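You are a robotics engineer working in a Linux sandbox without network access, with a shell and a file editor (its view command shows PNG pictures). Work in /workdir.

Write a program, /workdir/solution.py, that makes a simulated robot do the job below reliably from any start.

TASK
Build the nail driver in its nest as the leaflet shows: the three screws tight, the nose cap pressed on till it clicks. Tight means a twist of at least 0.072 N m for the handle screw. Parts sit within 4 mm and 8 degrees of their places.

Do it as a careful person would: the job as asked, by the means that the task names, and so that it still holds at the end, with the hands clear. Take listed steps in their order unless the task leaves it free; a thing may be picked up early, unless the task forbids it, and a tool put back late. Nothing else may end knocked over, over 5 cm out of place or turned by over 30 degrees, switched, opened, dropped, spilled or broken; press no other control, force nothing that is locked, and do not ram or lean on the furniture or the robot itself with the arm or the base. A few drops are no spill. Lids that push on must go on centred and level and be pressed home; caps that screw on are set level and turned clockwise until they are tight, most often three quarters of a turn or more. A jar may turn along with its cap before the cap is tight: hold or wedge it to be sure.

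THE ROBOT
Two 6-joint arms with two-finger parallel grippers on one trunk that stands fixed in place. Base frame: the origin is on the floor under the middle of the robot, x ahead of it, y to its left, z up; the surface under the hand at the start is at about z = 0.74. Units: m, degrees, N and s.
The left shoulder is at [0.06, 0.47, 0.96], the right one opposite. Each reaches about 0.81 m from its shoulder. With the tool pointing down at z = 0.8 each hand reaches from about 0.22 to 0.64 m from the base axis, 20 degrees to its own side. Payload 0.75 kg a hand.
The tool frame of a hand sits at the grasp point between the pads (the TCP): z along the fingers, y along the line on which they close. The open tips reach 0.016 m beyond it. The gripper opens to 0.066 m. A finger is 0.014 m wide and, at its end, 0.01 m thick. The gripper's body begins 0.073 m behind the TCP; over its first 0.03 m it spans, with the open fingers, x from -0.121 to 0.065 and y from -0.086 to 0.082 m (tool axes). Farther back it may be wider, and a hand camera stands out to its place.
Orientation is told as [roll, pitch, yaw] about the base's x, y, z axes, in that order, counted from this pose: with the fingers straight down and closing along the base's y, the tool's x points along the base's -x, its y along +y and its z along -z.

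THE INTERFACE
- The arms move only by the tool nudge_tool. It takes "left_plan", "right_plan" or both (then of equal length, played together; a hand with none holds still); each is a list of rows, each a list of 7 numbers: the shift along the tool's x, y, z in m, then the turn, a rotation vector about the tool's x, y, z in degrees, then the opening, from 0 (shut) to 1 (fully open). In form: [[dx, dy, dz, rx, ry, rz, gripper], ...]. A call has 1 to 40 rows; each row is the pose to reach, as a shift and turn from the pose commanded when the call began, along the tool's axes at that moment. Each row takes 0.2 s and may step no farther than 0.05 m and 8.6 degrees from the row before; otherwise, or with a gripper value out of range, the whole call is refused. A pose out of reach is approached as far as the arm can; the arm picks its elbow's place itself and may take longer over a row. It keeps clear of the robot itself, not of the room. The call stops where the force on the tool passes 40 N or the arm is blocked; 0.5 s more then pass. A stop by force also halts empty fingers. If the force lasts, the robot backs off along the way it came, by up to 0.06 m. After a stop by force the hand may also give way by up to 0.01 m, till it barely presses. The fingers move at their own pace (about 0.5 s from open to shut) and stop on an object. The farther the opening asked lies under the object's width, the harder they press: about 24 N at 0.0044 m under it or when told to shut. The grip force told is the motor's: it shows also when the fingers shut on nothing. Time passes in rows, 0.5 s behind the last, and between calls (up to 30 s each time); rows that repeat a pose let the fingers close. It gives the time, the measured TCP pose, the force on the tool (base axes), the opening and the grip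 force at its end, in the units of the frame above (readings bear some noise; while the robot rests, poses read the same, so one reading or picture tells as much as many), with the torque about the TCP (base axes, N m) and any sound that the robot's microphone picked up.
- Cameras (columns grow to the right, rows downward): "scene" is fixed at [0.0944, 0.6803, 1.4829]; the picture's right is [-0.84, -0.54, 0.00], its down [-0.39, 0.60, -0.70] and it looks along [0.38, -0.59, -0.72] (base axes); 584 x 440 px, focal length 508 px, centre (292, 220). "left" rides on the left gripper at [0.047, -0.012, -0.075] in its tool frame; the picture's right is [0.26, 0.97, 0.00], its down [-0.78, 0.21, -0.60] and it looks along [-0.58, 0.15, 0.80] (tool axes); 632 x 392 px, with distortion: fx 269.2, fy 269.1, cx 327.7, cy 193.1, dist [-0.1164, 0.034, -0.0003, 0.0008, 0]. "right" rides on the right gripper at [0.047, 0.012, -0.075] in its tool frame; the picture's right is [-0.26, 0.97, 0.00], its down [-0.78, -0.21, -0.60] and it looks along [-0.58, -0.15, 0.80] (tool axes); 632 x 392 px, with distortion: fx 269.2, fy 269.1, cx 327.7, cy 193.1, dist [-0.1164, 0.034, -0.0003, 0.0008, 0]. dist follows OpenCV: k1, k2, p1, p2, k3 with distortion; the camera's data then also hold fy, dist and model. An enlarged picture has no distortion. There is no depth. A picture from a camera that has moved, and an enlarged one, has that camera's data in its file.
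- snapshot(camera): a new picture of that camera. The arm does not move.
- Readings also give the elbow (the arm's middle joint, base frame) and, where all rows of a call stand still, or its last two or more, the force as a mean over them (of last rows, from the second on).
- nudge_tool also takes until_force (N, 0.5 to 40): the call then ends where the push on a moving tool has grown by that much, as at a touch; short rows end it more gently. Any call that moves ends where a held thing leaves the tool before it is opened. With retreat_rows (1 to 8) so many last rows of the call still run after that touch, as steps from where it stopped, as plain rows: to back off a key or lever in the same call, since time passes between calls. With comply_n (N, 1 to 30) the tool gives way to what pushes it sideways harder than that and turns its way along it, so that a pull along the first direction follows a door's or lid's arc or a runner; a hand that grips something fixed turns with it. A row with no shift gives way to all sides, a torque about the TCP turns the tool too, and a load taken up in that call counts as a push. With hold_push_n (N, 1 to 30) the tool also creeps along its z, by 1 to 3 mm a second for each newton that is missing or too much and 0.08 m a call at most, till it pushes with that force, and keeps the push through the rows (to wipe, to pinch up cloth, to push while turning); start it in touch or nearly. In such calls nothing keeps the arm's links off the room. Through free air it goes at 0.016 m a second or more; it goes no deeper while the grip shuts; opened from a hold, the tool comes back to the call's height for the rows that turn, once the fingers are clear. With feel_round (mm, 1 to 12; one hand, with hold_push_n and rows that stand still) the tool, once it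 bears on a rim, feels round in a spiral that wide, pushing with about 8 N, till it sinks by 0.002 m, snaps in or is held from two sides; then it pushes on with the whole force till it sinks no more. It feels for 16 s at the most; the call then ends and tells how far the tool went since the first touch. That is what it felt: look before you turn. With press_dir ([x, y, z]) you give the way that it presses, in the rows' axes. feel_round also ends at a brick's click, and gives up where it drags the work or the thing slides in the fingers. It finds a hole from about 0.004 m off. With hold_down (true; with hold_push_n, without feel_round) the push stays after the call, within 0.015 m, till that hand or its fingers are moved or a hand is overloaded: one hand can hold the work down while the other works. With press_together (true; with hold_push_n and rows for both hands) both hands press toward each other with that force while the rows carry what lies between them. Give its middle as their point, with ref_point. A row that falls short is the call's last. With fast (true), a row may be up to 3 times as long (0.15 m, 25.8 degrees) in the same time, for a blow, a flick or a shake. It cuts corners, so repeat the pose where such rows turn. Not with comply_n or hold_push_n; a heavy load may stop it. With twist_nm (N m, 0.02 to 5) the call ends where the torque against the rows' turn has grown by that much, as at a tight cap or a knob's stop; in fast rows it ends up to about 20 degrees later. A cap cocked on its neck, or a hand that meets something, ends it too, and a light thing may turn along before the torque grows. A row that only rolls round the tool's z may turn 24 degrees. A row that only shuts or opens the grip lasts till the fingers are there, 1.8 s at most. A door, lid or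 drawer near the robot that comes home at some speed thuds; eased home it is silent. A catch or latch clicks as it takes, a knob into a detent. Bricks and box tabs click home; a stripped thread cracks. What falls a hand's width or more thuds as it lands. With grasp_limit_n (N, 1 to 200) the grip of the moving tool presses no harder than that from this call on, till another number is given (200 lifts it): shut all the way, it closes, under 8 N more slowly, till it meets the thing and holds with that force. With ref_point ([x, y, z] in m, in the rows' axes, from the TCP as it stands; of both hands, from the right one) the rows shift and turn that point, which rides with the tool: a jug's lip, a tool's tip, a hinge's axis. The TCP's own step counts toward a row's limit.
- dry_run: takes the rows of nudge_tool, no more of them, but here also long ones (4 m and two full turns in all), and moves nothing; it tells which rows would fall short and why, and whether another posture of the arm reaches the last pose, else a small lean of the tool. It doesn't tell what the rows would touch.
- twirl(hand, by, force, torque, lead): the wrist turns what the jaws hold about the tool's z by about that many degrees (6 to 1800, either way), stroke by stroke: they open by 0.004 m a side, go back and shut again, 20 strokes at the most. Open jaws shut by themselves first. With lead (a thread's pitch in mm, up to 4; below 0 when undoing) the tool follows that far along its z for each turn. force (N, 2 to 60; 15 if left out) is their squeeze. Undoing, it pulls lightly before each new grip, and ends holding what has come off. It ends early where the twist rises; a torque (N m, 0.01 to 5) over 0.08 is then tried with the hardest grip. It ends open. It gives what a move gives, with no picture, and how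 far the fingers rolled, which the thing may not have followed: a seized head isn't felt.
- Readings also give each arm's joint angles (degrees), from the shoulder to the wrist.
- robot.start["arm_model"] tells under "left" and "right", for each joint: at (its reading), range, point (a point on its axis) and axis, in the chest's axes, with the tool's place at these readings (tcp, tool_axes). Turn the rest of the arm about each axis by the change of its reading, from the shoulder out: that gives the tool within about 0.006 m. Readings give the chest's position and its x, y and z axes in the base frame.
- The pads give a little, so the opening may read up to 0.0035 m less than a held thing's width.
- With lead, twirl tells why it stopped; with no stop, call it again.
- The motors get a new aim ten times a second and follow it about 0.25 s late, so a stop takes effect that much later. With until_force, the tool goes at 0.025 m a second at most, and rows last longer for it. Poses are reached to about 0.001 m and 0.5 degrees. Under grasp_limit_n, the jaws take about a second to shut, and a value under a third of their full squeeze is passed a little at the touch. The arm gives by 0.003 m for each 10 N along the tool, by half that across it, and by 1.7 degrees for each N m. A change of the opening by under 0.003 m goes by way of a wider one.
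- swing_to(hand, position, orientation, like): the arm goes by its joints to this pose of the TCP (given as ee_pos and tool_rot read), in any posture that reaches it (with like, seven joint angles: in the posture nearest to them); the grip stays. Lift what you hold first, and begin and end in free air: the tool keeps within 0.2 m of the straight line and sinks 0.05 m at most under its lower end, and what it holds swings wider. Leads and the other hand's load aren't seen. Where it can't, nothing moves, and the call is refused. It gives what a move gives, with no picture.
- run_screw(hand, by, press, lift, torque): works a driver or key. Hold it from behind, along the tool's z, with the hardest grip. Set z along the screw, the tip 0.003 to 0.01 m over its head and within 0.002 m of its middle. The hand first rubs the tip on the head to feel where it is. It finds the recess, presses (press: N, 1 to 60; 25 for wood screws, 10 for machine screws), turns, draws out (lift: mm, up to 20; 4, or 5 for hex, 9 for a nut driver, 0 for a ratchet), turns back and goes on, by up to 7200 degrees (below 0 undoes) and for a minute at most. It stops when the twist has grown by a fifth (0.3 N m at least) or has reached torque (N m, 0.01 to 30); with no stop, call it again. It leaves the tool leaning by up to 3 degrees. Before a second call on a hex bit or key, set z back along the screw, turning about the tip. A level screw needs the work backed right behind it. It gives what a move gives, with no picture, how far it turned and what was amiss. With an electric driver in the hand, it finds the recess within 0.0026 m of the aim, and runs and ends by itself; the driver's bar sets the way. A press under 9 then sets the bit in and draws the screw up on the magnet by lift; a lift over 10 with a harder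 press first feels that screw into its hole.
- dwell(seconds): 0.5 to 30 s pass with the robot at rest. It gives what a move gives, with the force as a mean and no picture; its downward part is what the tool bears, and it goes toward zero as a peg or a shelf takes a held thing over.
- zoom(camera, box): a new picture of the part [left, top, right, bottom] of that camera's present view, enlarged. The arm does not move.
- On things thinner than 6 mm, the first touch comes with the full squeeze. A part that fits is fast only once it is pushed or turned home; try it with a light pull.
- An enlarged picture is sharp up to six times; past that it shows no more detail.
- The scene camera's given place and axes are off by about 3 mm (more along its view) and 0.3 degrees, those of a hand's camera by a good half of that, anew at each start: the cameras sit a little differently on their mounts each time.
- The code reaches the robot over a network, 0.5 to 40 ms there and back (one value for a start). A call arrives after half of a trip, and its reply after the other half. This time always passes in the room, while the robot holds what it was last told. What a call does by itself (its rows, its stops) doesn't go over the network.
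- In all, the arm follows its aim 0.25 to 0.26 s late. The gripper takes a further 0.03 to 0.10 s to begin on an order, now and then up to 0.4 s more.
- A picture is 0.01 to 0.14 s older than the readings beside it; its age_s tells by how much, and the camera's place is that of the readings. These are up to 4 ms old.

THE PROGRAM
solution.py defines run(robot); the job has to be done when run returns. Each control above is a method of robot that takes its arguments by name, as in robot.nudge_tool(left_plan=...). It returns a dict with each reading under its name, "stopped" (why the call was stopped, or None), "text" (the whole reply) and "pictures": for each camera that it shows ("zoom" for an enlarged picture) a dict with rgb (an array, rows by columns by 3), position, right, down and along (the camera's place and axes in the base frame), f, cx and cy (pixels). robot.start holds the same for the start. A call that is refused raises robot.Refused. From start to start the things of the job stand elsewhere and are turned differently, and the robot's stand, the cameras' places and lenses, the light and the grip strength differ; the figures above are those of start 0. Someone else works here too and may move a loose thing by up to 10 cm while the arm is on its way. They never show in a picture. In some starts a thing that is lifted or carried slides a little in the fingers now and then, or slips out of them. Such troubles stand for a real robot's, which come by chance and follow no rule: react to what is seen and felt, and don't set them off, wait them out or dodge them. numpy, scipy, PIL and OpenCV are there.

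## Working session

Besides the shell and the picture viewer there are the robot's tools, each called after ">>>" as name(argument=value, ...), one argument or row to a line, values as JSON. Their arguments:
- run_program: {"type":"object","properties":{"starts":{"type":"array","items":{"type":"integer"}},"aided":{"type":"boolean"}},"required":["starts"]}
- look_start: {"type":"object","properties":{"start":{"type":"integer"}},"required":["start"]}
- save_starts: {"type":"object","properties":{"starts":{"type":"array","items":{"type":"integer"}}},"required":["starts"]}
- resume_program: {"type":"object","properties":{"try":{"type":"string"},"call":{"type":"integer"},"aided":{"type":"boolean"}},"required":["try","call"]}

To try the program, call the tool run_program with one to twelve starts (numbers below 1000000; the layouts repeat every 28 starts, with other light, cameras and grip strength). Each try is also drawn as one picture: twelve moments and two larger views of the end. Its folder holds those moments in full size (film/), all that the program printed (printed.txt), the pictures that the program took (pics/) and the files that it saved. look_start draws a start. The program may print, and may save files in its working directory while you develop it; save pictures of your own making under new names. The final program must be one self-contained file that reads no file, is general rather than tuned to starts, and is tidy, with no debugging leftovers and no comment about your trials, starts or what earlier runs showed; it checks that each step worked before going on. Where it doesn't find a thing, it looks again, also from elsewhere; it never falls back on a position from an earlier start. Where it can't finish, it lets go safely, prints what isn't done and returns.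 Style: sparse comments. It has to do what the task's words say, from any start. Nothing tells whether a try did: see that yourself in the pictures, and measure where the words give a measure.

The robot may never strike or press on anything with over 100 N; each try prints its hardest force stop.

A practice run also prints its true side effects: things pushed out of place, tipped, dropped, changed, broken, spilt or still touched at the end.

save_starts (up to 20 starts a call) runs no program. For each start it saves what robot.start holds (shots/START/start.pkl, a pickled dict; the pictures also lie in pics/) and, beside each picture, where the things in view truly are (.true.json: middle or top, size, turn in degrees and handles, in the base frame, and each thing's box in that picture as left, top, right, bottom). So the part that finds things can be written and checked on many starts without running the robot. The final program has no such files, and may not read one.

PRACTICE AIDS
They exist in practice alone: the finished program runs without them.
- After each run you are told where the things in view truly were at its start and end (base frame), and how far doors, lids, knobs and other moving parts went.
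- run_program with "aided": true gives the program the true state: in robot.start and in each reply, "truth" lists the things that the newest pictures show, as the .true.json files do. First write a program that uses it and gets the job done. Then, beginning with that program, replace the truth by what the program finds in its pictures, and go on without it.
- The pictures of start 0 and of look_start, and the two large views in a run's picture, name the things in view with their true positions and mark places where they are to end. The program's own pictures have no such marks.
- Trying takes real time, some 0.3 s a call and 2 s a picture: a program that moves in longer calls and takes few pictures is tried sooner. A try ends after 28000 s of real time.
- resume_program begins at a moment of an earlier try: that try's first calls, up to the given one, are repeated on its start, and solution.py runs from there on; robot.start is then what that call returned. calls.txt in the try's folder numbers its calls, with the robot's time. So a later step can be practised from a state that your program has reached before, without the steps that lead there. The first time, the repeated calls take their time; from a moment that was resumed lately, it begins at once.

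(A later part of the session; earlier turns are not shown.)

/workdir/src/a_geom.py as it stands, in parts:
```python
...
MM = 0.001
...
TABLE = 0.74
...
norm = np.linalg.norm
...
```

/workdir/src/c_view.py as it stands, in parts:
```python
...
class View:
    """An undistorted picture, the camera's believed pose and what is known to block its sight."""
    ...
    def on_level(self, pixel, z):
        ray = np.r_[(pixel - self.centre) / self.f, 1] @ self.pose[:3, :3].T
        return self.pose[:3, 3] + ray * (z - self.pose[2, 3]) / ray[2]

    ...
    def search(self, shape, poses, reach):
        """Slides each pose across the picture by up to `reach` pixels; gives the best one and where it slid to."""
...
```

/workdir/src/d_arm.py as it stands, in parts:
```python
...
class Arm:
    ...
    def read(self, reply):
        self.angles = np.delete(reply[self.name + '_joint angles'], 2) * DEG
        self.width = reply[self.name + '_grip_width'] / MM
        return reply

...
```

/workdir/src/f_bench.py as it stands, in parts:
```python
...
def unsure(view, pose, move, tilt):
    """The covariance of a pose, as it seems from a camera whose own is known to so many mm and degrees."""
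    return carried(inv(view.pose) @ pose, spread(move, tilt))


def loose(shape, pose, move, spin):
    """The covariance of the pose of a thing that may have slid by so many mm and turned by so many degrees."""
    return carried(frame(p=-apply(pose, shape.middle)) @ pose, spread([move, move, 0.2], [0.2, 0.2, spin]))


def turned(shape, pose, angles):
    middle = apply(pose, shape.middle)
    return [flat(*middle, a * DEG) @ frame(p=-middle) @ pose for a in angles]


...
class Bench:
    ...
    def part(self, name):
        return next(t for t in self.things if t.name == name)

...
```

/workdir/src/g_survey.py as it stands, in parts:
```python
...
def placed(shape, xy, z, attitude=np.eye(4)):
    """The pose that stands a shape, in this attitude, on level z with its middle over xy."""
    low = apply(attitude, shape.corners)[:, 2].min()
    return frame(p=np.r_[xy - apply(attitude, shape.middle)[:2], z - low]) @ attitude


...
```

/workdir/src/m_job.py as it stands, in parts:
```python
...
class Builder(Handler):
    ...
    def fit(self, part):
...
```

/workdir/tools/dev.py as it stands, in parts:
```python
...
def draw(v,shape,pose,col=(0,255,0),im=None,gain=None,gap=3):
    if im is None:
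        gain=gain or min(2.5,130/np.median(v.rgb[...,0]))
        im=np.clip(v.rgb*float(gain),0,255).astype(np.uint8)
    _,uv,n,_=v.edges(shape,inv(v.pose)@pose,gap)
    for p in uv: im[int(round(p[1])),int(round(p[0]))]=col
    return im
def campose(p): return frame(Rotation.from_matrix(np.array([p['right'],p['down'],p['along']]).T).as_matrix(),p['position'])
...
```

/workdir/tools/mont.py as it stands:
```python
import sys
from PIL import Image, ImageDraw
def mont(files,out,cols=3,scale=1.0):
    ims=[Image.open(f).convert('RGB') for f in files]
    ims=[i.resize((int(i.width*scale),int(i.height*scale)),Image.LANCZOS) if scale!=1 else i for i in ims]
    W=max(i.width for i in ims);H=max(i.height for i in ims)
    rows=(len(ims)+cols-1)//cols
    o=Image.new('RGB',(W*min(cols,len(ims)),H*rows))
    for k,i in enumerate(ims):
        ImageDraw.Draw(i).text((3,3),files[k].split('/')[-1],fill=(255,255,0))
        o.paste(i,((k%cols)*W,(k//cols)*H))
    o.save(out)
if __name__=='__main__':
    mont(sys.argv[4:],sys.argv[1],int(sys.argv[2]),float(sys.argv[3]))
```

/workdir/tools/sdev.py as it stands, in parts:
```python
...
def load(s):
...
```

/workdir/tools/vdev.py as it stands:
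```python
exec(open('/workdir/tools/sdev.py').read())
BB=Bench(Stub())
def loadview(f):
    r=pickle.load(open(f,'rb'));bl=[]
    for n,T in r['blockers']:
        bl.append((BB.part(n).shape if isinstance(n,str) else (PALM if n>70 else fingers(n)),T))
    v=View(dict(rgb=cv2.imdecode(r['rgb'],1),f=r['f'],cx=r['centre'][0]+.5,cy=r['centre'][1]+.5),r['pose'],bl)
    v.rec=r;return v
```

>>> run_program(
  starts=[58,66,67,69,72,75,77,80,82,63,64,71],
  aided=true,
)

```text
start 58: the program ran to its end; ended at 366 s after 138 calls; force stops 0; side effects: none; picture: runs/030_start58/film.png
truly, at the start (base frame, m): pegged handle half middle [0.342, 0.15, 0.751], turned -94.0 degrees; collared nail tube middle [0.541, -0.202, 0.762], turned -17.0 degrees; brass ram middle [0.497, -0.145, 0.757], turned -17.0 degrees; ram spring middle [0.475, -0.216, 0.757], turned -17.0 degrees; nylon buffer middle [0.458, -0.269, 0.759], turned -17.0 degrees; release button middle [0.547, 0.256, 0.747], turned 104.0 degrees; button spring middle [0.445, -0.312, 0.752], turned -17.0 degrees; drilled handle half middle [0.508, 0.093, 0.749], turned -105.0 degrees; handle screw middle [0.334, -0.094, 0.76], turned -95.0 degrees; handle screw middle [0.303, -0.22, 0.754], turned 97.0 degrees; handle screw middle [0.353, -0.034, 0.76], turned 18.0 degrees; chrome nose cap middle [0.505, -0.321, 0.759], turned -17.0 degrees; electric cross screwdriver middle [0.397, -0.429, 0.899], turned -100.0 degrees; cross screwdriver middle [0.485, -0.445, 0.837], turned -100.0 degrees; way bar (green end pushed in: it drives in; red: o middle [0.392, -0.428, 0.848], slid to 0.005 (shut -0.005, open 0.005); screwdriver block middle [0.442, -0.437, 0.775], turned -100.0 degrees
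truly, at the end (base frame, m): pegged handle half middle [0.342, 0.15, 0.751], turned -94.0 degrees; collared nail tube middle [0.541, -0.202, 0.762], turned -17.0 degrees; brass ram middle [0.497, -0.145, 0.757], turned -17.0 degrees; ram spring middle [0.475, -0.216, 0.757], turned -17.0 degrees; nylon buffer middle [0.458, -0.269, 0.759], turned -17.0 degrees; release button middle [0.547, 0.256, 0.747], turned 104.0 degrees; button spring middle [0.445, -0.312, 0.752], turned -17.0 degrees; drilled handle half middle [0.508, 0.093, 0.749], turned -105.0 degrees; handle screw middle [0.334, -0.094, 0.76], turned -95.0 degrees; handle screw middle [0.303, -0.22, 0.754], turned 97.0 degrees; handle screw middle [0.353, -0.034, 0.76], turned 18.0 degrees; chrome nose cap middle [0.505, -0.321, 0.759], turned -17.0 degrees; works board middle [0.504, -0.23, 0.749], turned -107.0 degrees; screw stand middle [0.312, -0.335, 0.751], turned -90.0 degrees; rusty striker middle [0.392, 0.53, 0.792], turned -90.0 degrees; way bar (green end pushed in: it drives in; red: o middle [0.392, -0.428, 0.848], slid to 0.005 (shut -0.005, open 0.005)
truly, parts that move: way bar (green end pushed in: it drives in; red: o slides from -5 (shut) to 5 (open) mm: 5 at the start, 5 to 5 on the way, 5 at the end

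start 66: the program ran to its end; ended at 219 s after 79 calls; force stops 0; side effects: none; picture: runs/030_start66/film.png
truly, at the start (base frame, m): pegged handle half middle [0.343, 0.246, 0.751], turned 91.0 degrees; collared nail tube middle [0.561, -0.105, 0.762], turned 11.0 degrees; brass ram middle [0.496, -0.075, 0.757], turned 11.0 degrees; ram spring middle [0.509, -0.148, 0.757], turned 11.0 degrees; nylon buffer middle [0.519, -0.203, 0.759], turned 11.0 degrees; release button middle [0.4, -0.22, 0.747], turned -89.0 degrees; button spring middle [0.527, -0.247, 0.752], turned 11.0 degrees; drilled handle half middle [0.519, 0.258, 0.749], turned 151.0 degrees; handle screw middle [0.395, -0.018, 0.76], turned 47.0 degrees; handle screw middle [0.38, -0.104, 0.76], turned 155.0 degrees; handle screw middle [0.373, -0.073, 0.76], turned -55.0 degrees; chrome nose cap middle [0.585, -0.227, 0.759], turned 11.0 degrees; electric cross screwdriver middle [0.429, -0.356, 0.899], turned -92.0 degrees; way bar (green end pushed in: it drives in; red: o middle [0.424, -0.355, 0.848], slid to 0.005 (shut -0.005, open 0.005); cross screwdriver middle [0.519, -0.359, 0.837], turned -92.0 degrees; screw stand middle [0.312, -0.285, 0.751], turned -90.0 degrees
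truly, at the end (base frame, m): pegged handle half middle [0.343, 0.246, 0.751], turned 91.0 degrees; collared nail tube middle [0.561, -0.105, 0.762], turned 11.0 degrees; brass ram middle [0.496, -0.075, 0.757], turned 11.0 degrees; ram spring middle [0.509, -0.148, 0.757], turned 11.0 degrees; nylon buffer middle [0.519, -0.203, 0.759], turned 11.0 degrees; release button middle [0.4, -0.22, 0.747], turned -89.0 degrees; drilled handle half middle [0.519, 0.258, 0.749], turned 151.0 degrees; handle screw middle [0.395, -0.018, 0.76], turned 47.0 degrees; handle screw middle [0.38, -0.104, 0.76], turned 155.0 degrees; handle screw middle [0.373, -0.073, 0.76], turned -55.0 degrees; chrome nose cap middle [0.585, -0.227, 0.759], turned 11.0 degrees; screw stand middle [0.312, -0.285, 0.751], turned -90.0 degrees; electric cross screwdriver middle [0.429, -0.356, 0.899], turned -92.0 degrees; works board middle [0.541, -0.147, 0.749], turned -79.0 degrees; screwdriver block middle [0.475, -0.357, 0.775], turned -92.0 degrees; cross screwdriver middle [0.519, -0.359, 0.837], turned -92.0 degrees
truly, parts that move: way bar (green end pushed in: it drives in; red: o slides from -5 (shut) to 5 (open) mm: 5 at the start, 5 to 5 on the way, 5 at the end; electric cross screwdriver shaft turns from 0 (shut) to 360 (open) degrees: -0 at the start, -0 to -0 on the way, -0 at the end

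start 67: the program ran to its end; ended at 228 s after 80 calls; force stops 0; side effects: none; picture: runs/030_start67/film.png
truly, at the start (base frame, m): pegged handle half middle [0.368, 0.058, 0.751], turned 8.0 degrees; collared nail tube middle [0.563, -0.238, 0.762], turned 0.0 degrees; brass ram middle [0.504, -0.197, 0.757], turned 0.0 degrees; ram spring middle [0.504, -0.271, 0.757], turned 0.0 degrees; nylon buffer middle [0.504, -0.326, 0.759], turned 0.0 degrees; release button middle [0.542, -0.11, 0.747], turned -146.0 degrees; button spring middle [0.504, -0.371, 0.752], turned 0.0 degrees; drilled handle half middle [0.727, 0.127, 0.749], turned 7.0 degrees; handle screw middle [0.415, -0.095, 0.76], turned -40.0 degrees; handle screw middle [0.371, -0.271, 0.754], turned -123.0 degrees; chrome nose cap middle [0.564, -0.362, 0.759], turned 0.0 degrees; electric cross screwdriver middle [0.443, -0.454, 0.899], turned -88.0 degrees; way bar (green end pushed in: it drives in; red: o middle [0.439, -0.454, 0.848], slid to 0.005 (shut -0.005, open 0.005); cross screwdriver middle [0.533, -0.45, 0.837], turned -88.0 degrees; electric cross screwdriver shaft middle [0.444, -0.454, 0.795], turned to -0.0 degrees (shut 0.0, open 360.0); screw stand middle [0.312, -0.385, 0.751], turned -90.0 degrees
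truly, at the end (base frame, m): pegged handle half middle [0.368, 0.058, 0.751], turned 8.0 degrees; collared nail tube middle [0.563, -0.238, 0.762], turned 0.0 degrees; brass ram middle [0.504, -0.197, 0.757], turned 0.0 degrees; ram spring middle [0.504, -0.271, 0.757], turned 0.0 degrees; release button middle [0.542, -0.11, 0.747], turned -146.0 degrees; drilled handle half middle [0.727, 0.127, 0.749], turned 7.0 degrees; handle screw middle [0.415, -0.095, 0.76], turned -40.0 degrees; handle screw middle [0.261, -0.031, 0.754], turned 42.0 degrees; handle screw middle [0.371, -0.271, 0.754], turned -123.0 degrees; chrome nose cap middle [0.564, -0.362, 0.759], turned 0.0 degrees; works board middle [0.536, -0.275, 0.749], turned -90.0 degrees; leaflet middle [0.759, -0.229, 0.873], turned -94.0 degrees; cross screwdriver middle [0.533, -0.45, 0.837], turned -88.0 degrees; rusty striker middle [0.392, 0.48, 0.792], turned -90.0 degrees; screwdriver block middle [0.49, -0.452, 0.775], turned -88.0 degrees; way bar (green end pushed in: it drives in; red: o middle [0.439, -0.454, 0.848], slid to 0.005 (shut -0.005, open 0.005)
truly, parts that move: way bar (green end pushed in: it drives in; red: o slides from -5 (shut) to 5 (open) mm: 5 at the start, 5 to 5 on the way, 5 at the end; electric cross screwdriver shaft turns from 0 (shut) to 360 (open) degrees: -0 at the start, -0 to -0 on the way, -0 at the end

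start 69: the program ran to its end; ended at 222 s after 79 calls; force stops 0; side effects: none; picture: runs/030_start69/film.png
truly, at the start (base frame, m): pegged handle half middle [0.404, 0.193, 0.751], turned 106.0 degrees; collared nail tube middle [0.587, -0.183, 0.762], turned -20.0 degrees; brass ram middle [0.546, -0.124, 0.757], turned -20.0 degrees; ram spring middle [0.521, -0.194, 0.757], turned -20.0 degrees; nylon buffer middle [0.501, -0.245, 0.759], turned -20.0 degrees; release button middle [0.645, 0.276, 0.747], turned -175.0 degrees; button spring middle [0.486, -0.287, 0.752], turned -20.0 degrees; drilled handle half middle [0.596, 0.146, 0.749], turned -94.0 degrees; handle screw middle [0.394, 0.031, 0.76], turned -12.0 degrees; handle screw middle [0.43, -0.263, 0.754], turned 75.0 degrees; handle screw middle [0.402, -0.163, 0.754], turned 162.0 degrees; chrome nose cap middle [0.545, -0.3, 0.759], turned -20.0 degrees; electric cross screwdriver middle [0.408, -0.417, 0.899], turned -92.0 degrees; cross screwdriver middle [0.498, -0.421, 0.837], turned -92.0 degrees; way bar (green end pushed in: it drives in; red: o middle [0.404, -0.417, 0.848], slid to 0.005 (shut -0.005, open 0.005); screw stand middle [0.362, -0.285, 0.751], turned -90.0 degrees
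truly, at the end (base frame, m): pegged handle half middle [0.404, 0.193, 0.751], turned 106.0 degrees; collared nail tube middle [0.587, -0.183, 0.762], turned -20.0 degrees; brass ram middle [0.546, -0.124, 0.757], turned -20.0 degrees; ram spring middle [0.521, -0.194, 0.757], turned -20.0 degrees; nylon buffer middle [0.501, -0.245, 0.759], turned -20.0 degrees; release button middle [0.645, 0.276, 0.747], turned -175.0 degrees; button spring middle [0.486, -0.287, 0.752], turned -20.0 degrees; drilled handle half middle [0.596, 0.146, 0.749], turned -94.0 degrees; handle screw middle [0.394, 0.031, 0.76], turned -12.0 degrees; handle screw middle [0.43, -0.263, 0.754], turned 75.0 degrees; handle screw middle [0.402, -0.163, 0.754], turned 162.0 degrees; chrome nose cap middle [0.545, -0.3, 0.759], turned -20.0 degrees; electric cross screwdriver middle [0.408, -0.417, 0.899], turned -92.0 degrees; leaflet middle [0.823, 0.051, 0.873], turned -77.0 degrees; way bar (green end pushed in: it drives in; red: o middle [0.404, -0.417, 0.848], slid to 0.005 (shut -0.005, open 0.005); cross screwdriver middle [0.498, -0.421, 0.837], turned -92.0 degrees
truly, parts that move: way bar (green end pushed in: it drives in; red: o slides from -5 (shut) to 5 (open) mm: 5 at the start, 5 to 5 on the way, 5 at the end; electric cross screwdriver shaft turns from 0 (shut) to 360 (open) degrees: -0 at the start, -0 to -0 on the way, -0 at the end

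start 72: the program ran to its end; ended at 193 s after 78 calls; force stops 0; side effects: none; picture: runs/030_start72/film.png
truly, at the start (base frame, m): pegged handle half middle [0.326, 0.267, 0.751], turned -95.0 degrees; collared nail tube middle [0.528, -0.038, 0.762], turned 2.0 degrees; brass ram middle [0.468, 0.001, 0.757], turned 2.0 degrees; ram spring middle [0.471, -0.074, 0.757], turned 2.0 degrees; nylon buffer middle [0.473, -0.129, 0.759], turned 2.0 degrees; release button middle [0.341, -0.069, 0.747], turned -2.0 degrees; button spring middle [0.474, -0.174, 0.752], turned 2.0 degrees; drilled handle half middle [0.565, 0.378, 0.749], turned 78.0 degrees; handle screw middle [0.346, 0.115, 0.76], turned -14.0 degrees; handle screw middle [0.265, -0.085, 0.754], turned 61.0 degrees; handle screw middle [0.413, -0.137, 0.754], turned -158.0 degrees; chrome nose cap middle [0.534, -0.163, 0.759], turned 2.0 degrees; electric cross screwdriver middle [0.427, -0.266, 0.899], turned -91.0 degrees; way bar (green end pushed in: it drives in; red: o middle [0.422, -0.266, 0.848], slid to 0.005 (shut -0.005, open 0.005); cross screwdriver middle [0.517, -0.268, 0.837], turned -91.0 degrees; electric cross screwdriver shaft middle [0.427, -0.266, 0.795], turned to -0.0 degrees (shut 0.0, open 360.0)
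truly, at the end (base frame, m): pegged handle half middle [0.326, 0.267, 0.751], turned -95.0 degrees; collared nail tube middle [0.528, -0.038, 0.762], turned 2.0 degrees; brass ram middle [0.468, 0.001, 0.757], turned 2.0 degrees; ram spring middle [0.471, -0.074, 0.757], turned 2.0 degrees; nylon buffer middle [0.473, -0.129, 0.759], turned 2.0 degrees; release button middle [0.341, -0.069, 0.747], turned -2.0 degrees; button spring middle [0.474, -0.174, 0.752], turned 2.0 degrees; drilled handle half middle [0.565, 0.378, 0.749], turned 78.0 degrees; handle screw middle [0.346, 0.115, 0.76], turned -14.0 degrees; handle screw middle [0.265, -0.085, 0.754], turned 61.0 degrees; handle screw middle [0.413, -0.137, 0.754], turned -158.0 degrees; screw stand middle [0.277, -0.166, 0.751], turned -95.0 degrees; works board middle [0.503, -0.077, 0.749], turned -88.0 degrees; electric cross screwdriver middle [0.427, -0.266, 0.899], turned -91.0 degrees; screwdriver block middle [0.473, -0.267, 0.775], turned -91.0 degrees; leaflet middle [0.695, 0.032, 0.873], turned -90.0 degrees
truly, parts that move: way bar (green end pushed in: it drives in; red: o slides from -5 (shut) to 5 (open) mm: 5 at the start, 5 to 5 on the way, 5 at the end; electric cross screwdriver shaft turns from 0 (shut) to 360 (open) degrees: -0 at the start, -0 to -0 on the way, -0 at the end

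start 75: the program ran to its end; ended at 199 s after 80 calls; force stops 0; side effects: none; picture: runs/030_start75/film.png
truly, at the start (base frame, m): pegged handle half middle [0.384, 0.079, 0.751], turned -89.0 degrees; collared nail tube middle [0.613, -0.24, 0.762], turned -2.0 degrees; brass ram middle [0.556, -0.196, 0.757], turned -3.0 degrees; ram spring middle [0.553, -0.27, 0.757], turned -3.0 degrees; nylon buffer middle [0.55, -0.325, 0.759], turned -3.0 degrees; release button middle [0.622, -0.11, 0.747], turned 61.0 degrees; button spring middle [0.548, -0.37, 0.752], turned -3.0 degrees; drilled handle half middle [0.566, -0.006, 0.749], turned 5.0 degrees; handle screw middle [0.412, -0.308, 0.754], turned 118.0 degrees; handle screw middle [0.443, -0.368, 0.754], turned -160.0 degrees; handle screw middle [0.366, -0.263, 0.754], turned -178.0 degrees; chrome nose cap middle [0.608, -0.364, 0.759], turned -3.0 degrees; electric cross screwdriver middle [0.484, -0.493, 0.899], turned -75.0 degrees; way bar (green end pushed in: it drives in; red: o middle [0.479, -0.494, 0.848], slid to 0.005 (shut -0.005, open 0.005); screw stand middle [0.362, -0.385, 0.751], turned -90.0 degrees; cross screwdriver middle [0.57, -0.469, 0.837], turned -75.0 degrees
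truly, at the end (base frame, m): pegged handle half middle [0.384, 0.079, 0.751], turned -89.0 degrees; collared nail tube middle [0.613, -0.24, 0.762], turned -2.0 degrees; brass ram middle [0.556, -0.196, 0.757], turned -3.0 degrees; ram spring middle [0.553, -0.27, 0.757], turned -3.0 degrees; nylon buffer middle [0.55, -0.325, 0.759], turned -3.0 degrees; release button middle [0.622, -0.11, 0.747], turned 61.0 degrees; drilled handle half middle [0.566, -0.006, 0.749], turned 5.0 degrees; handle screw middle [0.412, -0.308, 0.754], turned 118.0 degrees; handle screw middle [0.443, -0.368, 0.754], turned -160.0 degrees; handle screw middle [0.366, -0.263, 0.754], turned -178.0 degrees; chrome nose cap middle [0.608, -0.364, 0.759], turned -3.0 degrees; works board middle [0.584, -0.276, 0.749], turned -93.0 degrees; leaflet middle [0.806, -0.167, 0.873], turned -93.0 degrees; cross screwdriver middle [0.57, -0.469, 0.837], turned -75.0 degrees; screw stand middle [0.362, -0.385, 0.751], turned -90.0 degrees; screwdriver block middle [0.528, -0.481, 0.775], turned -75.0 degrees
truly, parts that move: way bar (green end pushed in: it drives in; red: o slides from -5 (shut) to 5 (open) mm: 5 at the start, 5 to 5 on the way, 5 at the end; electric cross screwdriver shaft turns from 0 (shut) to 360 (open) degrees: -0 at the start, -0 to -0 on the way, -0 at the end

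start 77: the program ran to its end; ended at 333 s after 136 calls; force stops 0; side effects: none; picture: runs/030_start77/film.png
truly, at the start (base frame, m): pegged handle half middle [0.531, 0.186, 0.751], turned -89.0 degrees; collared nail tube middle [0.626, -0.074, 0.762], turned -5.0 degrees; brass ram middle [0.571, -0.028, 0.757], turned -5.0 degrees; ram spring middle [0.565, -0.102, 0.757], turned -5.0 degrees; nylon buffer middle [0.56, -0.157, 0.759], turned -5.0 degrees; release button middle [0.469, -0.173, 0.747], turned -123.0 degrees; button spring middle [0.556, -0.202, 0.752], turned -5.0 degrees; drilled handle half middle [0.632, 0.379, 0.749], turned 157.0 degrees; handle screw middle [0.517, -0.023, 0.743], turned 88.0 degrees; handle screw middle [0.314, 0.04, 0.754], turned 116.0 degrees; handle screw middle [0.336, -0.069, 0.754], turned 135.0 degrees; chrome nose cap middle [0.616, -0.198, 0.759], turned -5.0 degrees; electric cross screwdriver middle [0.458, -0.291, 0.899], turned -94.0 degrees; way bar (green end pushed in: it drives in; red: o middle [0.454, -0.291, 0.848], slid to 0.005 (shut -0.005, open 0.005); cross screwdriver middle [0.548, -0.297, 0.837], turned -94.0 degrees; electric cross screwdriver shaft middle [0.459, -0.291, 0.795], turned to -0.0 degrees (shut 0.0, open 360.0)
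truly, at the end (base frame, m): pegged handle half middle [0.531, 0.186, 0.751], turned -89.0 degrees; collared nail tube middle [0.626, -0.074, 0.762], turned -5.0 degrees; brass ram middle [0.571, -0.028, 0.757], turned -5.0 degrees; ram spring middle [0.565, -0.102, 0.757], turned -5.0 degrees; nylon buffer middle [0.56, -0.157, 0.759], turned -5.0 degrees; release button middle [0.469, -0.173, 0.747], turned -123.0 degrees; button spring middle [0.556, -0.202, 0.752], turned -5.0 degrees; drilled handle half middle [0.632, 0.379, 0.749], turned 157.0 degrees; handle screw middle [0.517, -0.023, 0.743], turned 88.0 degrees; handle screw middle [0.314, 0.04, 0.754], turned 116.0 degrees; handle screw middle [0.336, -0.069, 0.754], turned 135.0 degrees; chrome nose cap middle [0.616, -0.198, 0.759], turned -5.0 degrees; works board middle [0.596, -0.109, 0.749], turned -95.0 degrees; screw stand middle [0.362, -0.185, 0.751], turned -90.0 degrees; cross screwdriver middle [0.548, -0.297, 0.837], turned -94.0 degrees; way bar (green end pushed in: it drives in; red: o middle [0.454, -0.291, 0.848], slid to 0.005 (shut -0.005, open 0.005)
truly, parts that move: way bar (green end pushed in: it drives in; red: o slides from -5 (shut) to 5 (open) mm: 5 at the start, 5 to 5 on the way, 5 at the end; electric cross screwdriver shaft turns from 0 (shut) to 360 (open) degrees: -0 at the start, -0 to -0 on the way, -0 at the end

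start 80: the program ran to its end; ended at 232 s after 86 calls; force stops 0; side effects: none; picture: runs/030_start80/film.png
truly, at the start (base frame, m): pegged handle half middle [0.303, 0.184, 0.751], turned -135.0 degrees; collared nail tube middle [0.519, -0.159, 0.762], turned 5.0 degrees; brass ram middle [0.457, -0.123, 0.757], turned 5.0 degrees; ram spring middle [0.464, -0.197, 0.757], turned 5.0 degrees; nylon buffer middle [0.468, -0.252, 0.759], turned 5.0 degrees; release button middle [0.428, 0.05, 0.747], turned -87.0 degrees; button spring middle [0.472, -0.297, 0.752], turned 5.0 degrees; drilled handle half middle [0.599, 0.269, 0.749], turned 120.0 degrees; handle screw middle [0.488, 0.01, 0.754], turned -74.0 degrees; handle screw middle [0.362, -0.056, 0.76], turned -157.0 degrees; chrome nose cap middle [0.531, -0.283, 0.759], turned 5.0 degrees; electric cross screwdriver middle [0.387, -0.406, 0.899], turned -77.0 degrees; cross screwdriver middle [0.475, -0.385, 0.837], turned -77.0 degrees; way bar (green end pushed in: it drives in; red: o middle [0.383, -0.407, 0.848], slid to 0.005 (shut -0.005, open 0.005); electric cross screwdriver shaft middle [0.388, -0.406, 0.795], turned to -0.0 degrees (shut 0.0, open 360.0); screwdriver block middle [0.432, -0.395, 0.775], turned -77.0 degrees
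truly, at the end (base frame, m): pegged handle half middle [0.303, 0.184, 0.751], turned -135.0 degrees; collared nail tube middle [0.519, -0.159, 0.762], turned 5.0 degrees; brass ram middle [0.457, -0.123, 0.757], turned 5.0 degrees; ram spring middle [0.464, -0.197, 0.757], turned 5.0 degrees; nylon buffer middle [0.468, -0.252, 0.759], turned 5.0 degrees; release button middle [0.428, 0.05, 0.747], turned -87.0 degrees; drilled handle half middle [0.599, 0.269, 0.749], turned 120.0 degrees; handle screw middle [0.488, 0.01, 0.754], turned -74.0 degrees; handle screw middle [0.362, -0.056, 0.76], turned -157.0 degrees; handle screw middle [0.257, -0.401, 0.754], turned 141.0 degrees; electric cross screwdriver middle [0.387, -0.406, 0.899], turned -77.0 degrees; works board middle [0.495, -0.198, 0.749], turned -85.0 degrees; way bar (green end pushed in: it drives in; red: o middle [0.383, -0.407, 0.848], slid to 0.005 (shut -0.005, open 0.005); cross screwdriver middle [0.475, -0.385, 0.837], turned -77.0 degrees; leaflet middle [0.727, -0.071, 0.873], turned -102.0 degrees; yellow die spring middle [0.342, -0.574, 0.758], turned -90.0 degrees
truly, parts that move: way bar (green end pushed in: it drives in; red: o slides from -5 (shut) to 5 (open) mm: 5 at the start, 5 to 5 on the way, 5 at the end; electric cross screwdriver shaft turns from 0 (shut) to 360 (open) degrees: -0 at the start, -0 to -0 on the way, -0 at the end

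start 82: the program ran to its end; ended at 209 s after 79 calls; force stops 0; side effects: none; picture: runs/030_start82/film.png
truly, at the start (base frame, m): pegged handle half middle [0.32, 0.109, 0.751], turned -113.0 degrees; collared nail tube middle [0.603, -0.155, 0.762], turned 13.0 degrees; brass ram middle [0.536, -0.128, 0.757], turned 13.0 degrees; ram spring middle [0.553, -0.201, 0.757], turned 13.0 degrees; nylon buffer middle [0.565, -0.254, 0.759], turned 13.0 degrees; release button middle [0.554, -0.029, 0.747], turned 28.0 degrees; button spring middle [0.575, -0.298, 0.752], turned 13.0 degrees; drilled handle half middle [0.551, 0.11, 0.749], turned 124.0 degrees; handle screw middle [0.442, -0.02, 0.76], turned 152.0 degrees; handle screw middle [0.423, -0.31, 0.754], turned -116.0 degrees; handle screw middle [0.464, -0.14, 0.76], turned -95.0 degrees; chrome nose cap middle [0.632, -0.276, 0.759], turned 13.0 degrees; electric cross screwdriver middle [0.57, -0.454, 0.899], turned -90.0 degrees; screw stand middle [0.362, -0.385, 0.751], turned -90.0 degrees; way bar (green end pushed in: it drives in; red: o middle [0.565, -0.454, 0.848], slid to 0.005 (shut -0.005, open 0.005); electric cross screwdriver shaft middle [0.571, -0.454, 0.795], turned to -0.0 degrees (shut 0.0, open 360.0)
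truly, at the end (base frame, m): pegged handle half middle [0.32, 0.109, 0.751], turned -113.0 degrees; collared nail tube middle [0.603, -0.155, 0.762], turned 13.0 degrees; brass ram middle [0.536, -0.128, 0.757], turned 13.0 degrees; ram spring middle [0.553, -0.201, 0.757], turned 13.0 degrees; nylon buffer middle [0.565, -0.254, 0.759], turned 13.0 degrees; release button middle [0.554, -0.029, 0.747], turned 28.0 degrees; drilled handle half middle [0.551, 0.11, 0.749], turned 124.0 degrees; handle screw middle [0.442, -0.02, 0.76], turned 152.0 degrees; handle screw middle [0.464, -0.14, 0.76], turned -95.0 degrees; chrome nose cap middle [0.632, -0.276, 0.759], turned 13.0 degrees; works board middle [0.585, -0.197, 0.749], turned -77.0 degrees; leaflet middle [0.815, -0.134, 0.873], turned -90.0 degrees; rusty striker middle [0.442, 0.48, 0.792], turned -90.0 degrees; striker stand middle [0.442, 0.48, 0.76], turned -90.0 degrees; screw stand middle [0.362, -0.385, 0.751], turned -90.0 degrees; way bar (green end pushed in: it drives in; red: o middle [0.565, -0.454, 0.848], slid to 0.005 (shut -0.005, open 0.005)
truly, parts that move: way bar (green end pushed in: it drives in; red: o slides from -5 (shut) to 5 (open) mm: 5 at the start, 5 to 5 on the way, 5 at the end; electric cross screwdriver shaft turns from 0 (shut) to 360 (open) degrees: -0 at the start, -0 to -0 on the way, -0 at the end

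start 63: the program ran to its end; ended at 214 s after 80 calls; force stops 0; side effects: none; picture: runs/030_start63/film.png
truly, at the start (base frame, m): pegged handle half middle [0.401, 0.24, 0.751], turned -156.0 degrees; collared nail tube middle [0.618, -0.177, 0.762], turned -6.0 degrees; brass ram middle [0.564, -0.13, 0.757], turned -6.0 degrees; ram spring middle [0.556, -0.204, 0.757], turned -6.0 degrees; nylon buffer middle [0.55, -0.258, 0.759], turned -6.0 degrees; release button middle [0.562, 0.045, 0.747], turned 49.0 degrees; button spring middle [0.545, -0.303, 0.752], turned -6.0 degrees; drilled handle half middle [0.621, 0.314, 0.749], turned 91.0 degrees; handle screw middle [0.423, -0.055, 0.76], turned -118.0 degrees; handle screw middle [0.311, -0.09, 0.754], turned -157.0 degrees; handle screw middle [0.383, -0.156, 0.76], turned 18.0 degrees; chrome nose cap middle [0.606, -0.301, 0.759], turned -6.0 degrees; screw stand middle [0.362, -0.335, 0.751], turned -90.0 degrees; electric cross screwdriver middle [0.508, -0.457, 0.899], turned -65.0 degrees; cross screwdriver middle [0.59, -0.419, 0.837], turned -65.0 degrees; works board middle [0.587, -0.211, 0.749], turned -96.0 degrees
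truly, at the end (base frame, m): pegged handle half middle [0.401, 0.24, 0.751], turned -156.0 degrees; collared nail tube middle [0.618, -0.177, 0.762], turned -6.0 degrees; brass ram middle [0.564, -0.13, 0.757], turned -6.0 degrees; release button middle [0.562, 0.045, 0.747], turned 49.0 degrees; drilled handle half middle [0.621, 0.314, 0.749], turned 91.0 degrees; handle screw middle [0.423, -0.055, 0.76], turned -118.0 degrees; handle screw middle [0.311, -0.09, 0.754], turned -157.0 degrees; handle screw middle [0.383, -0.156, 0.76], turned 18.0 degrees; works board middle [0.587, -0.211, 0.749], turned -96.0 degrees; electric cross screwdriver middle [0.508, -0.457, 0.899], turned -65.0 degrees; way bar (green end pushed in: it drives in; red: o middle [0.504, -0.459, 0.848], slid to 0.005 (shut -0.005, open 0.005); leaflet middle [0.791, -0.217, 0.873], turned -86.0 degrees; pillar spacer middle [0.372, -0.63, 0.755], turned -90.0 degrees; cross screwdriver middle [0.59, -0.419, 0.837], turned -65.0 degrees; yellow die spring middle [0.442, -0.624, 0.758], turned -90.0 degrees; screw stand middle [0.362, -0.335, 0.751], turned -90.0 degrees
truly, parts that move: way bar (green end pushed in: it drives in; red: o slides from -5 (shut) to 5 (open) mm: 5 at the start, 5 to 5 on the way, 5 at the end; electric cross screwdriver shaft turns from 0 (shut) to 360 (open) degrees: -0 at the start, -0 to -0 on the way, -0 at the end

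start 64: the program ran to its end; ended at 212 s after 78 calls; force stops 0; side effects: none; picture: runs/030_start64/film.png
truly, at the start (base frame, m): pegged handle half middle [0.407, 0.386, 0.751], turned -132.0 degrees; collared nail tube middle [0.552, -0.038, 0.762], turned -9.0 degrees; brass ram middle [0.5, 0.011, 0.757], turned -9.0 degrees; ram spring middle [0.489, -0.062, 0.757], turned -9.0 degrees; nylon buffer middle [0.48, -0.116, 0.759], turned -9.0 degrees; release button middle [0.61, 0.126, 0.747], turned 68.0 degrees; button spring middle [0.473, -0.161, 0.752], turned -9.0 degrees; drilled handle half middle [0.353, 0.18, 0.749], turned -34.0 degrees; handle screw middle [0.399, -0.187, 0.754], turned 170.0 degrees; handle screw middle [0.356, -0.013, 0.76], turned -164.0 degrees; chrome nose cap middle [0.533, -0.161, 0.759], turned -9.0 degrees; electric cross screwdriver middle [0.441, -0.34, 0.899], turned -83.0 degrees; screw stand middle [0.312, -0.235, 0.751], turned -90.0 degrees; works board middle [0.519, -0.071, 0.749], turned -99.0 degrees; screwdriver block middle [0.487, -0.335, 0.775], turned -83.0 degrees
truly, at the end (base frame, m): pegged handle half middle [0.407, 0.386, 0.751], turned -132.0 degrees; collared nail tube middle [0.552, -0.038, 0.762], turned -9.0 degrees; brass ram middle [0.5, 0.011, 0.757], turned -9.0 degrees; ram spring middle [0.489, -0.062, 0.757], turned -9.0 degrees; nylon buffer middle [0.48, -0.116, 0.759], turned -9.0 degrees; release button middle [0.61, 0.126, 0.747], turned 68.0 degrees; button spring middle [0.473, -0.161, 0.752], turned -9.0 degrees; drilled handle half middle [0.353, 0.18, 0.749], turned -34.0 degrees; handle screw middle [0.399, -0.187, 0.754], turned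 170.0 degrees; handle screw middle [0.265, -0.04, 0.754], turned 0.0 degrees; handle screw middle [0.356, -0.013, 0.76], turned -164.0 degrees; chrome nose cap middle [0.533, -0.161, 0.759], turned -9.0 degrees; leaflet middle [0.764, 0.014, 0.873], turned -91.0 degrees; works board middle [0.519, -0.071, 0.749], turned -99.0 degrees; electric cross screwdriver middle [0.441, -0.34, 0.899], turned -83.0 degrees; way bar (green end pushed in: it drives in; red: o middle [0.437, -0.341, 0.848], slid to 0.005 (shut -0.005, open 0.005)
truly, parts that move: way bar (green end pushed in: it drives in; red: o slides from -5 (shut) to 5 (open) mm: 5 at the start, 5 to 5 on the way, 5 at the end; electric cross screwdriver shaft turns from 0 (shut) to 360 (open) degrees: -0 at the start, -0 to -0 on the way, -0 at the end

start 71: the program ran to its end; ended at 205 s after 79 calls; force stops 0; side effects: none; picture: runs/030_start71/film.png
truly, at the start (base frame, m): pegged handle half middle [0.423, 0.319, 0.751], turned -87.0 degrees; collared nail tube middle [0.599, -0.035, 0.762], turned -21.0 degrees; brass ram middle [0.559, 0.025, 0.757], turned -22.0 degrees; ram spring middle [0.532, -0.045, 0.757], turned -22.0 degrees; nylon buffer middle [0.511, -0.096, 0.759], turned -22.0 degrees; release button middle [0.585, 0.162, 0.747], turned -23.0 degrees; button spring middle [0.495, -0.138, 0.752], turned -22.0 degrees; drilled handle half middle [0.602, 0.312, 0.749], turned 1.0 degrees; handle screw middle [0.362, -0.067, 0.754], turned -51.0 degrees; handle screw middle [0.387, 0.219, 0.754], turned 100.0 degrees; handle screw middle [0.727, -0.21, 0.754], turned 65.0 degrees; chrome nose cap middle [0.554, -0.151, 0.759], turned -21.0 degrees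; screw stand middle [0.362, -0.185, 0.751], turned -90.0 degrees; electric cross screwdriver middle [0.52, -0.314, 0.899], turned -58.0 degrees; way bar (green end pushed in: it drives in; red: o middle [0.516, -0.317, 0.848], slid to 0.005 (shut -0.005, open 0.005); cross screwdriver middle [0.597, -0.267, 0.837], turned -58.0 degrees
truly, at the end (base frame, m): pegged handle half middle [0.423, 0.319, 0.751], turned -87.0 degrees; collared nail tube middle [0.599, -0.035, 0.762], turned -21.0 degrees; brass ram middle [0.559, 0.025, 0.757], turned -22.0 degrees; ram spring middle [0.532, -0.045, 0.757], turned -22.0 degrees; nylon buffer middle [0.511, -0.096, 0.759], turned -22.0 degrees; release button middle [0.585, 0.162, 0.747], turned -23.0 degrees; button spring middle [0.495, -0.138, 0.752], turned -22.0 degrees; drilled handle half middle [0.602, 0.312, 0.749], turned 1.0 degrees; handle screw middle [0.362, -0.067, 0.754], turned -51.0 degrees; handle screw middle [0.387, 0.219, 0.754], turned 100.0 degrees; handle screw middle [0.727, -0.21, 0.754], turned 65.0 degrees; chrome nose cap middle [0.554, -0.151, 0.759], turned -21.0 degrees; leaflet middle [0.812, 0.125, 0.873], turned -96.0 degrees; works board middle [0.56, -0.06, 0.749], turned -112.0 degrees; electric cross screwdriver middle [0.52, -0.314, 0.899], turned -58.0 degrees; pillar spacer middle [0.372, -0.48, 0.755], turned -90.0 degrees
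truly, parts that move: way bar (green end pushed in: it drives in; red: o slides from -5 (shut) to 5 (open) mm: 5 at the start, 5 to 5 on the way, 5 at the end; electric cross screwdriver shaft turns from 0 (shut) to 360 (open) degrees: -0 at the start, -0 to -0 on the way, -0 at the end
```

```bash
cd /workdir; for s in 58 66 77 80; do echo == $s; cat runs/030_start$s/log.txt | cut -c1-170 | grep -v '\^\^\|~~~' | tail -22; done; for d in runs/030*; do echo $d $(grep FOUND $d/log.txt) $(tail -2 $d/log.txt | head -1); done
```

```text
== 58
46 96s fingers right [1. 1. 1. 1. 1. 1. 1.] [ 0.73  0.95 -1.39]
77 257s inspect button [548. 252. 747.] 1 0.62 False
84 279s inspect button [ 434.  -174.   752.1] 1 0.62 False
91 295s inspect button [434.  -72.  752.1] 0 0.00 False
97 310s inspect button [434.   18.  752.1] 1 0.62 False
105 329s inspect button [304.   10.  752.1] 1 0.62 False
111 337s inspect button [ 434.  -140.   752.1] 0 0.00 False
120 361s inspect button [304.  -34.  752.1] 0 0.00 False
126 379s inspect screw [ 300.  -220.   754.5] 2 0.70 1.0
132 389s inspect screw [350.  -36.  759.6] 3 0.89 1.0
138 397s inspect screw [330.  -96.  759.6] 3 0.88 1.0
138 397s Traceback (most recent call last):
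  File "solution.py", line 1745, in run
    try: B.build()
  File "solution.py", line 1675, in build
    self.first_look()
  File "solution.py", line 1288, in first_look
    self.take_stock(self.shots)
  File "solution.py", line 1316, in take_stock
    middle = apply(poses[0], alike[0].shape.middle)
IndexError: list index out of range

== 66
46 97s fingers left [0.6  0.63 0.63 1.   1.   1.   1.  ] [0.39 1.4  3.46]
46 98s fingers right [0.62 1.   1.   1.   1.   1.   1.  ] [-1.53 -0.14  0.78]
79 306s inspect button [ 398. -218.  747.] 1 0.65 1.0
79 306s Traceback (most recent call last):
  File "solution.py", line 1745, in run
    try: B.build()
  File "solution.py", line 1675, in build
    self.first_look()
  File "solution.py", line 1288, in first_look
    self.take_stock(self.shots)
  File "solution.py", line 1316, in take_stock
    middle = apply(poses[0], alike[0].shape.middle)
IndexError: list index out of range

== 77
46 98s fingers right [0.62 1.   1.   1.   1.   1.   0.88] [-1.89  0.04  0.62]
79 231s inspect button [ 472. -172.  747.] 1 0.62 False
85 241s inspect button [490.  -26.  752.1] 0 0.00 False
92 256s inspect button [490.  170.  752.1] 1 0.62 False
98 264s inspect button [492.   80.  752.1] 1 0.62 False
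104 273s inspect button [360.  162.  752.1] 1 0.62 False
110 280s inspect button [360.  118.  752.1] 0 0.00 False
116 288s inspect button [492.   10.  752.1] 1 0.62 False
122 299s inspect screw [318.   40.  754.5] 2 0.70 1.0
129 309s inspect screw [340.  -70.  754.5] 2 0.69 1.0
136 322s inspect screw [530.   -24.   743.63] 2 0.63 0.1
136 322s Traceback (most recent call last):
  File "solution.py", line 1745, in run
    try: B.build()
  File "solution.py", line 1675, in build
    self.first_look()
  File "solution.py", line 1288, in first_look
    self.take_stock(self.shots)
  File "solution.py", line 1316, in take_stock
    middle = apply(poses[0], alike[0].shape.middle)
IndexError: list index out of range

== 80
46 87s fingers left [1. 1. 1. 1. 1. 1. 1.] [ 0.41 -1.93 -0.96]
46 87s fingers right [0.61 0.61 1.   1.   1.   1.   1.  ] [-2.81 -0.86  0.48]
79 288s inspect button [ 386.  -122.   752.1] 1 0.62 False
86 302s inspect button [426.  44. 747.] 1 0.79 1.0
86 302s Traceback (most recent call last):
  File "solution.py", line 1745, in run
    try: B.build()
  File "solution.py", line 1675, in build
    self.first_look()
  File "solution.py", line 1288, in first_look
    self.take_stock(self.shots)
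  File "solution.py", line 1316, in take_stock
    middle = apply(poses[0], alike[0].shape.middle)
IndexError: list index out of range

runs/030_start58 IndexError: list index out of range
runs/030_start63 IndexError: list index out of range
runs/030_start64 IndexError: list index out of range
runs/030_start66 IndexError: list index out of range
runs/030_start67 IndexError: list index out of range
runs/030_start69 IndexError: list index out of range
runs/030_start71 IndexError: list index out of range
runs/030_start72 IndexError: list index out of range
runs/030_start75 IndexError: list index out of range
runs/030_start77 IndexError: list index out of range
runs/030_start80 IndexError: list index out of range
runs/030_start82 IndexError: list index out of range
```

```bash
cd /workdir; ls runs/030_start58/pics | grep png | tr '\n' ' ' | cut -c1-1500; ls runs/030_start77/pics | grep png | tr '\n' ' ' | cut -c300-800
```

```text
000_left.png 000_right.png 000_scene.png 006_zoom.png 009_zoom.png 012_zoom.png 014_zoom.png 017_zoom.png 019_zoom.png 022_zoom.png 024_zoom.png 028_zoom.png 033_zoom.png 035_zoom.png 038_zoom.png 040_zoom.png 043_zoom.png 045_zoom.png 049_zoom.png 052_zoom.png 054_zoom.png 057_zoom.png 059_zoom.png 062_zoom.png 064_zoom.png 067_zoom.png 069_zoom.png 072_zoom.png 074_zoom.png 079_zoom.png 081_zoom.png 084_zoom.png 086_zoom.png 089_zoom.png 091_zoom.png 094_zoom.png 096_zoom.png 098_zoom.png 102_zoom.png 104_zoom.png 107_zoom.png 111_zoom.png 113_zoom.png 115_zoom.png 117_zoom.png 120_zoom.png 122_zoom.png 126_zoom.png 129_zoom.png 132_zoom.png 134_zoom.png 136_zoom.png 138_zoom.png 142_zoom.png 145_zoom.png 149_zoom.png 151_zoom.png 153_zoom.png 156_zoom.png 158_zoom.png 160_zoom.png 162_zoom.png 164_zoom.png 167_zoom.png 169_zoom.png 
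g 062_zoom.png 064_zoom.png 067_zoom.png 070_zoom.png 072_zoom.png 075_zoom.png 079_zoom.png 081_zoom.png 084_zoom.png 087_zoom.png 091_zoom.png 093_zoom.png 097_zoom.png 100_zoom.png 102_zoom.png 104_zoom.png 107_zoom.png 109_zoom.png 113_zoom.png 115_zoom.png 117_zoom.png 120_zoom.png 122_zoom.png 124_zoom.png 126_zoom.png 129_zoom.png 131_zoom.png 133_zoom.png 135_zoom.png 138_zoom.png 140_zoom.png 142_zoom.png 144_zoom.png 147_zoom.png 149_zoom.png 151_zoom.png 155_zoom.png 157_zoom.png 159_z
```

```bash
cd /workdir; P=runs/030_start58/pics; Q=runs/030_start77/pics; python3 tools/mont.py /tmp/m.png 3 0.75 $P/102_zoom.png $P/104_zoom.png $P/107_zoom.png $Q/104_zoom.png $Q/107_zoom.png $Q/109_zoom.png; tail -50 runs/030_start58/calls.txt | head -5
```

```text
89 236.7 s zoom
90 240.1 s nudge_tool
91 240.1 s zoom
92 245.0 s nudge_tool
93 245.0 s zoom
```

View /tmp/m.png

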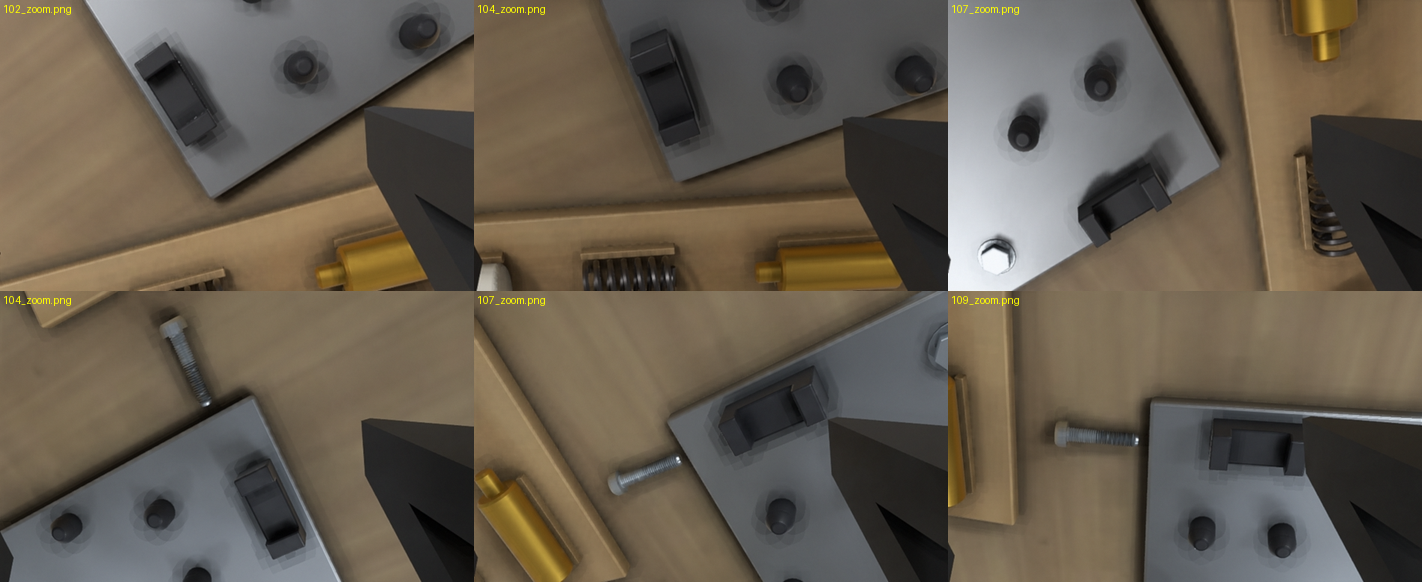

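```bash
cd /workdir; P=runs/030_start58/pics; Q=runs/030_start77/pics; python3 tools/mont.py /tmp/m.png 3 0.75 $P/094_zoom.png $P/096_zoom.png $P/098_zoom.png $Q/097_zoom.png $Q/100_zoom.png $Q/102_zoom.png
```

```text
(no output)
```

View /tmp/m.png

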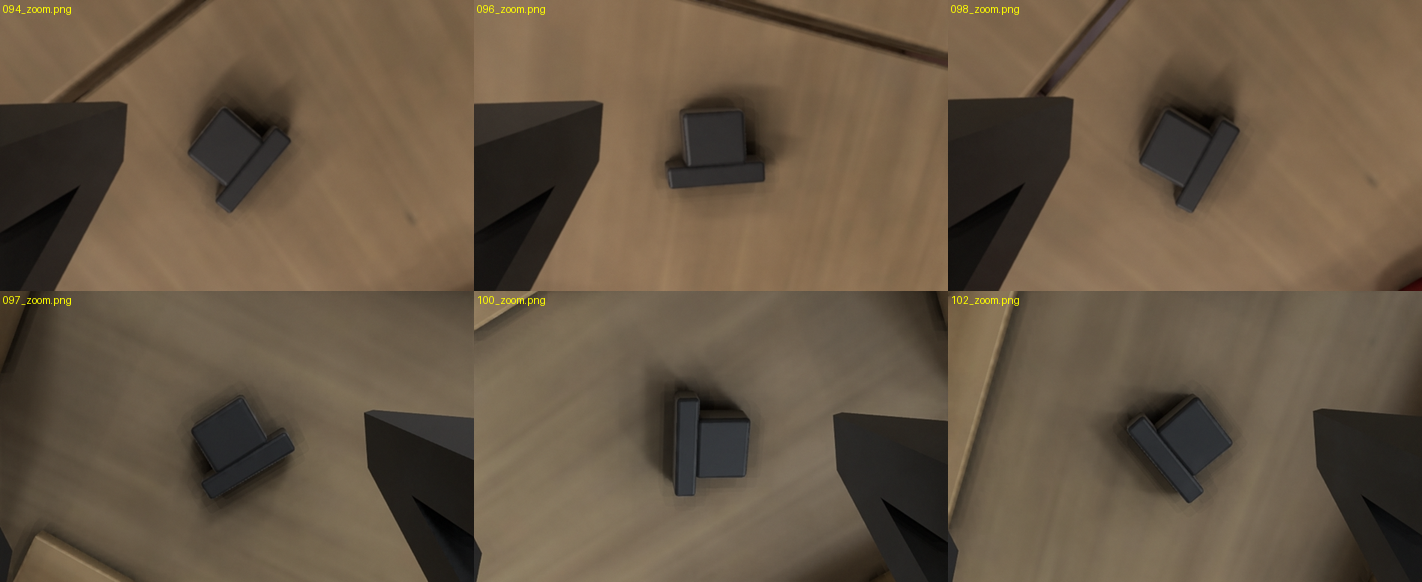

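```bash
cd /workdir; cat >> tools/vdev.py <<'EOF'
def rawview(f):
    j=json.load(open(f.replace('.png','.json')));j=j.get('camera',j) if isinstance(j.get('camera'),dict) else j
    p=dict(j,rgb=cv2.imread(f)[...,::-1].copy());return View(p,campose(p))
EOF
cat runs/030_start58/pics/094_zoom.json | head -c 600; cat > /tmp/a4.py <<'EOF'
exec(open('/workdir/tools/vdev.py').read())
p=BB.part('button');ims=[]
for f in ['58/pics/094','58/pics/096','58/pics/098','77/pics/097','77/pics/100','77/pics/102']:
    v=rawview('/workdir/runs/030_start%s_zoom.png'%f)
    xy=v.on_level(np.array([316,196.]),.747)[:2]
    poses=turned(p.shape,placed(p.shape,xy,TABLE),range(0,360,12))
    pose,start=v.search(p.shape,poses,40)
    cov=loose(p.shape,pose,8,8)+unsure(v,pose,4,3)
    T,c,share=v.fit(p.shape,pose,cov,6,start)
    T,c,share2=v.fit(p.shape,pose,cov,6,T)
    print(f,share,share2,v.f*MM/norm(v.pose[:3,3]-pose[:3,3]));ims.append(draw(v,p.shape,T)[80:320,200:440])
cv2.imwrite('/tmp/m.png',cv2.resize(np.vstack([np.hstack(ims[:3]),np.hstack(ims[3:])]),None,fx=2,fy=2)[...,::-1])
EOF
python3 /tmp/a4.py
```

```text
{"position": [0.5596, 0.2784, 0.9444], "right": [0.8101, -0.5718, 0.129], "down": [-0.5755, -0.7339, 0.361], "along": [-0.1117, -0.3667, -0.9236], "f": 767.8, "cx": 403.3, "cy": 398.0, "age_s": 0.05}58/pics/094 0.8381292412860566 0.8506159336489197 3.863585445618862
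58/pics/096 0.7030981311750181 0.7003953968198993 3.915526647302641
58/pics/098 0.5700578672099939 0.5760802683775643 3.9464335459429174
77/pics/097 0.7495215064148483 0.7813258280887024 3.947193513824585
77/pics/100 0.5582330778993099 0.5579906475212323 3.9305881050948086
77/pics/102 0.7187434339710833 0.7377592108541282 3.9835374332404765
```

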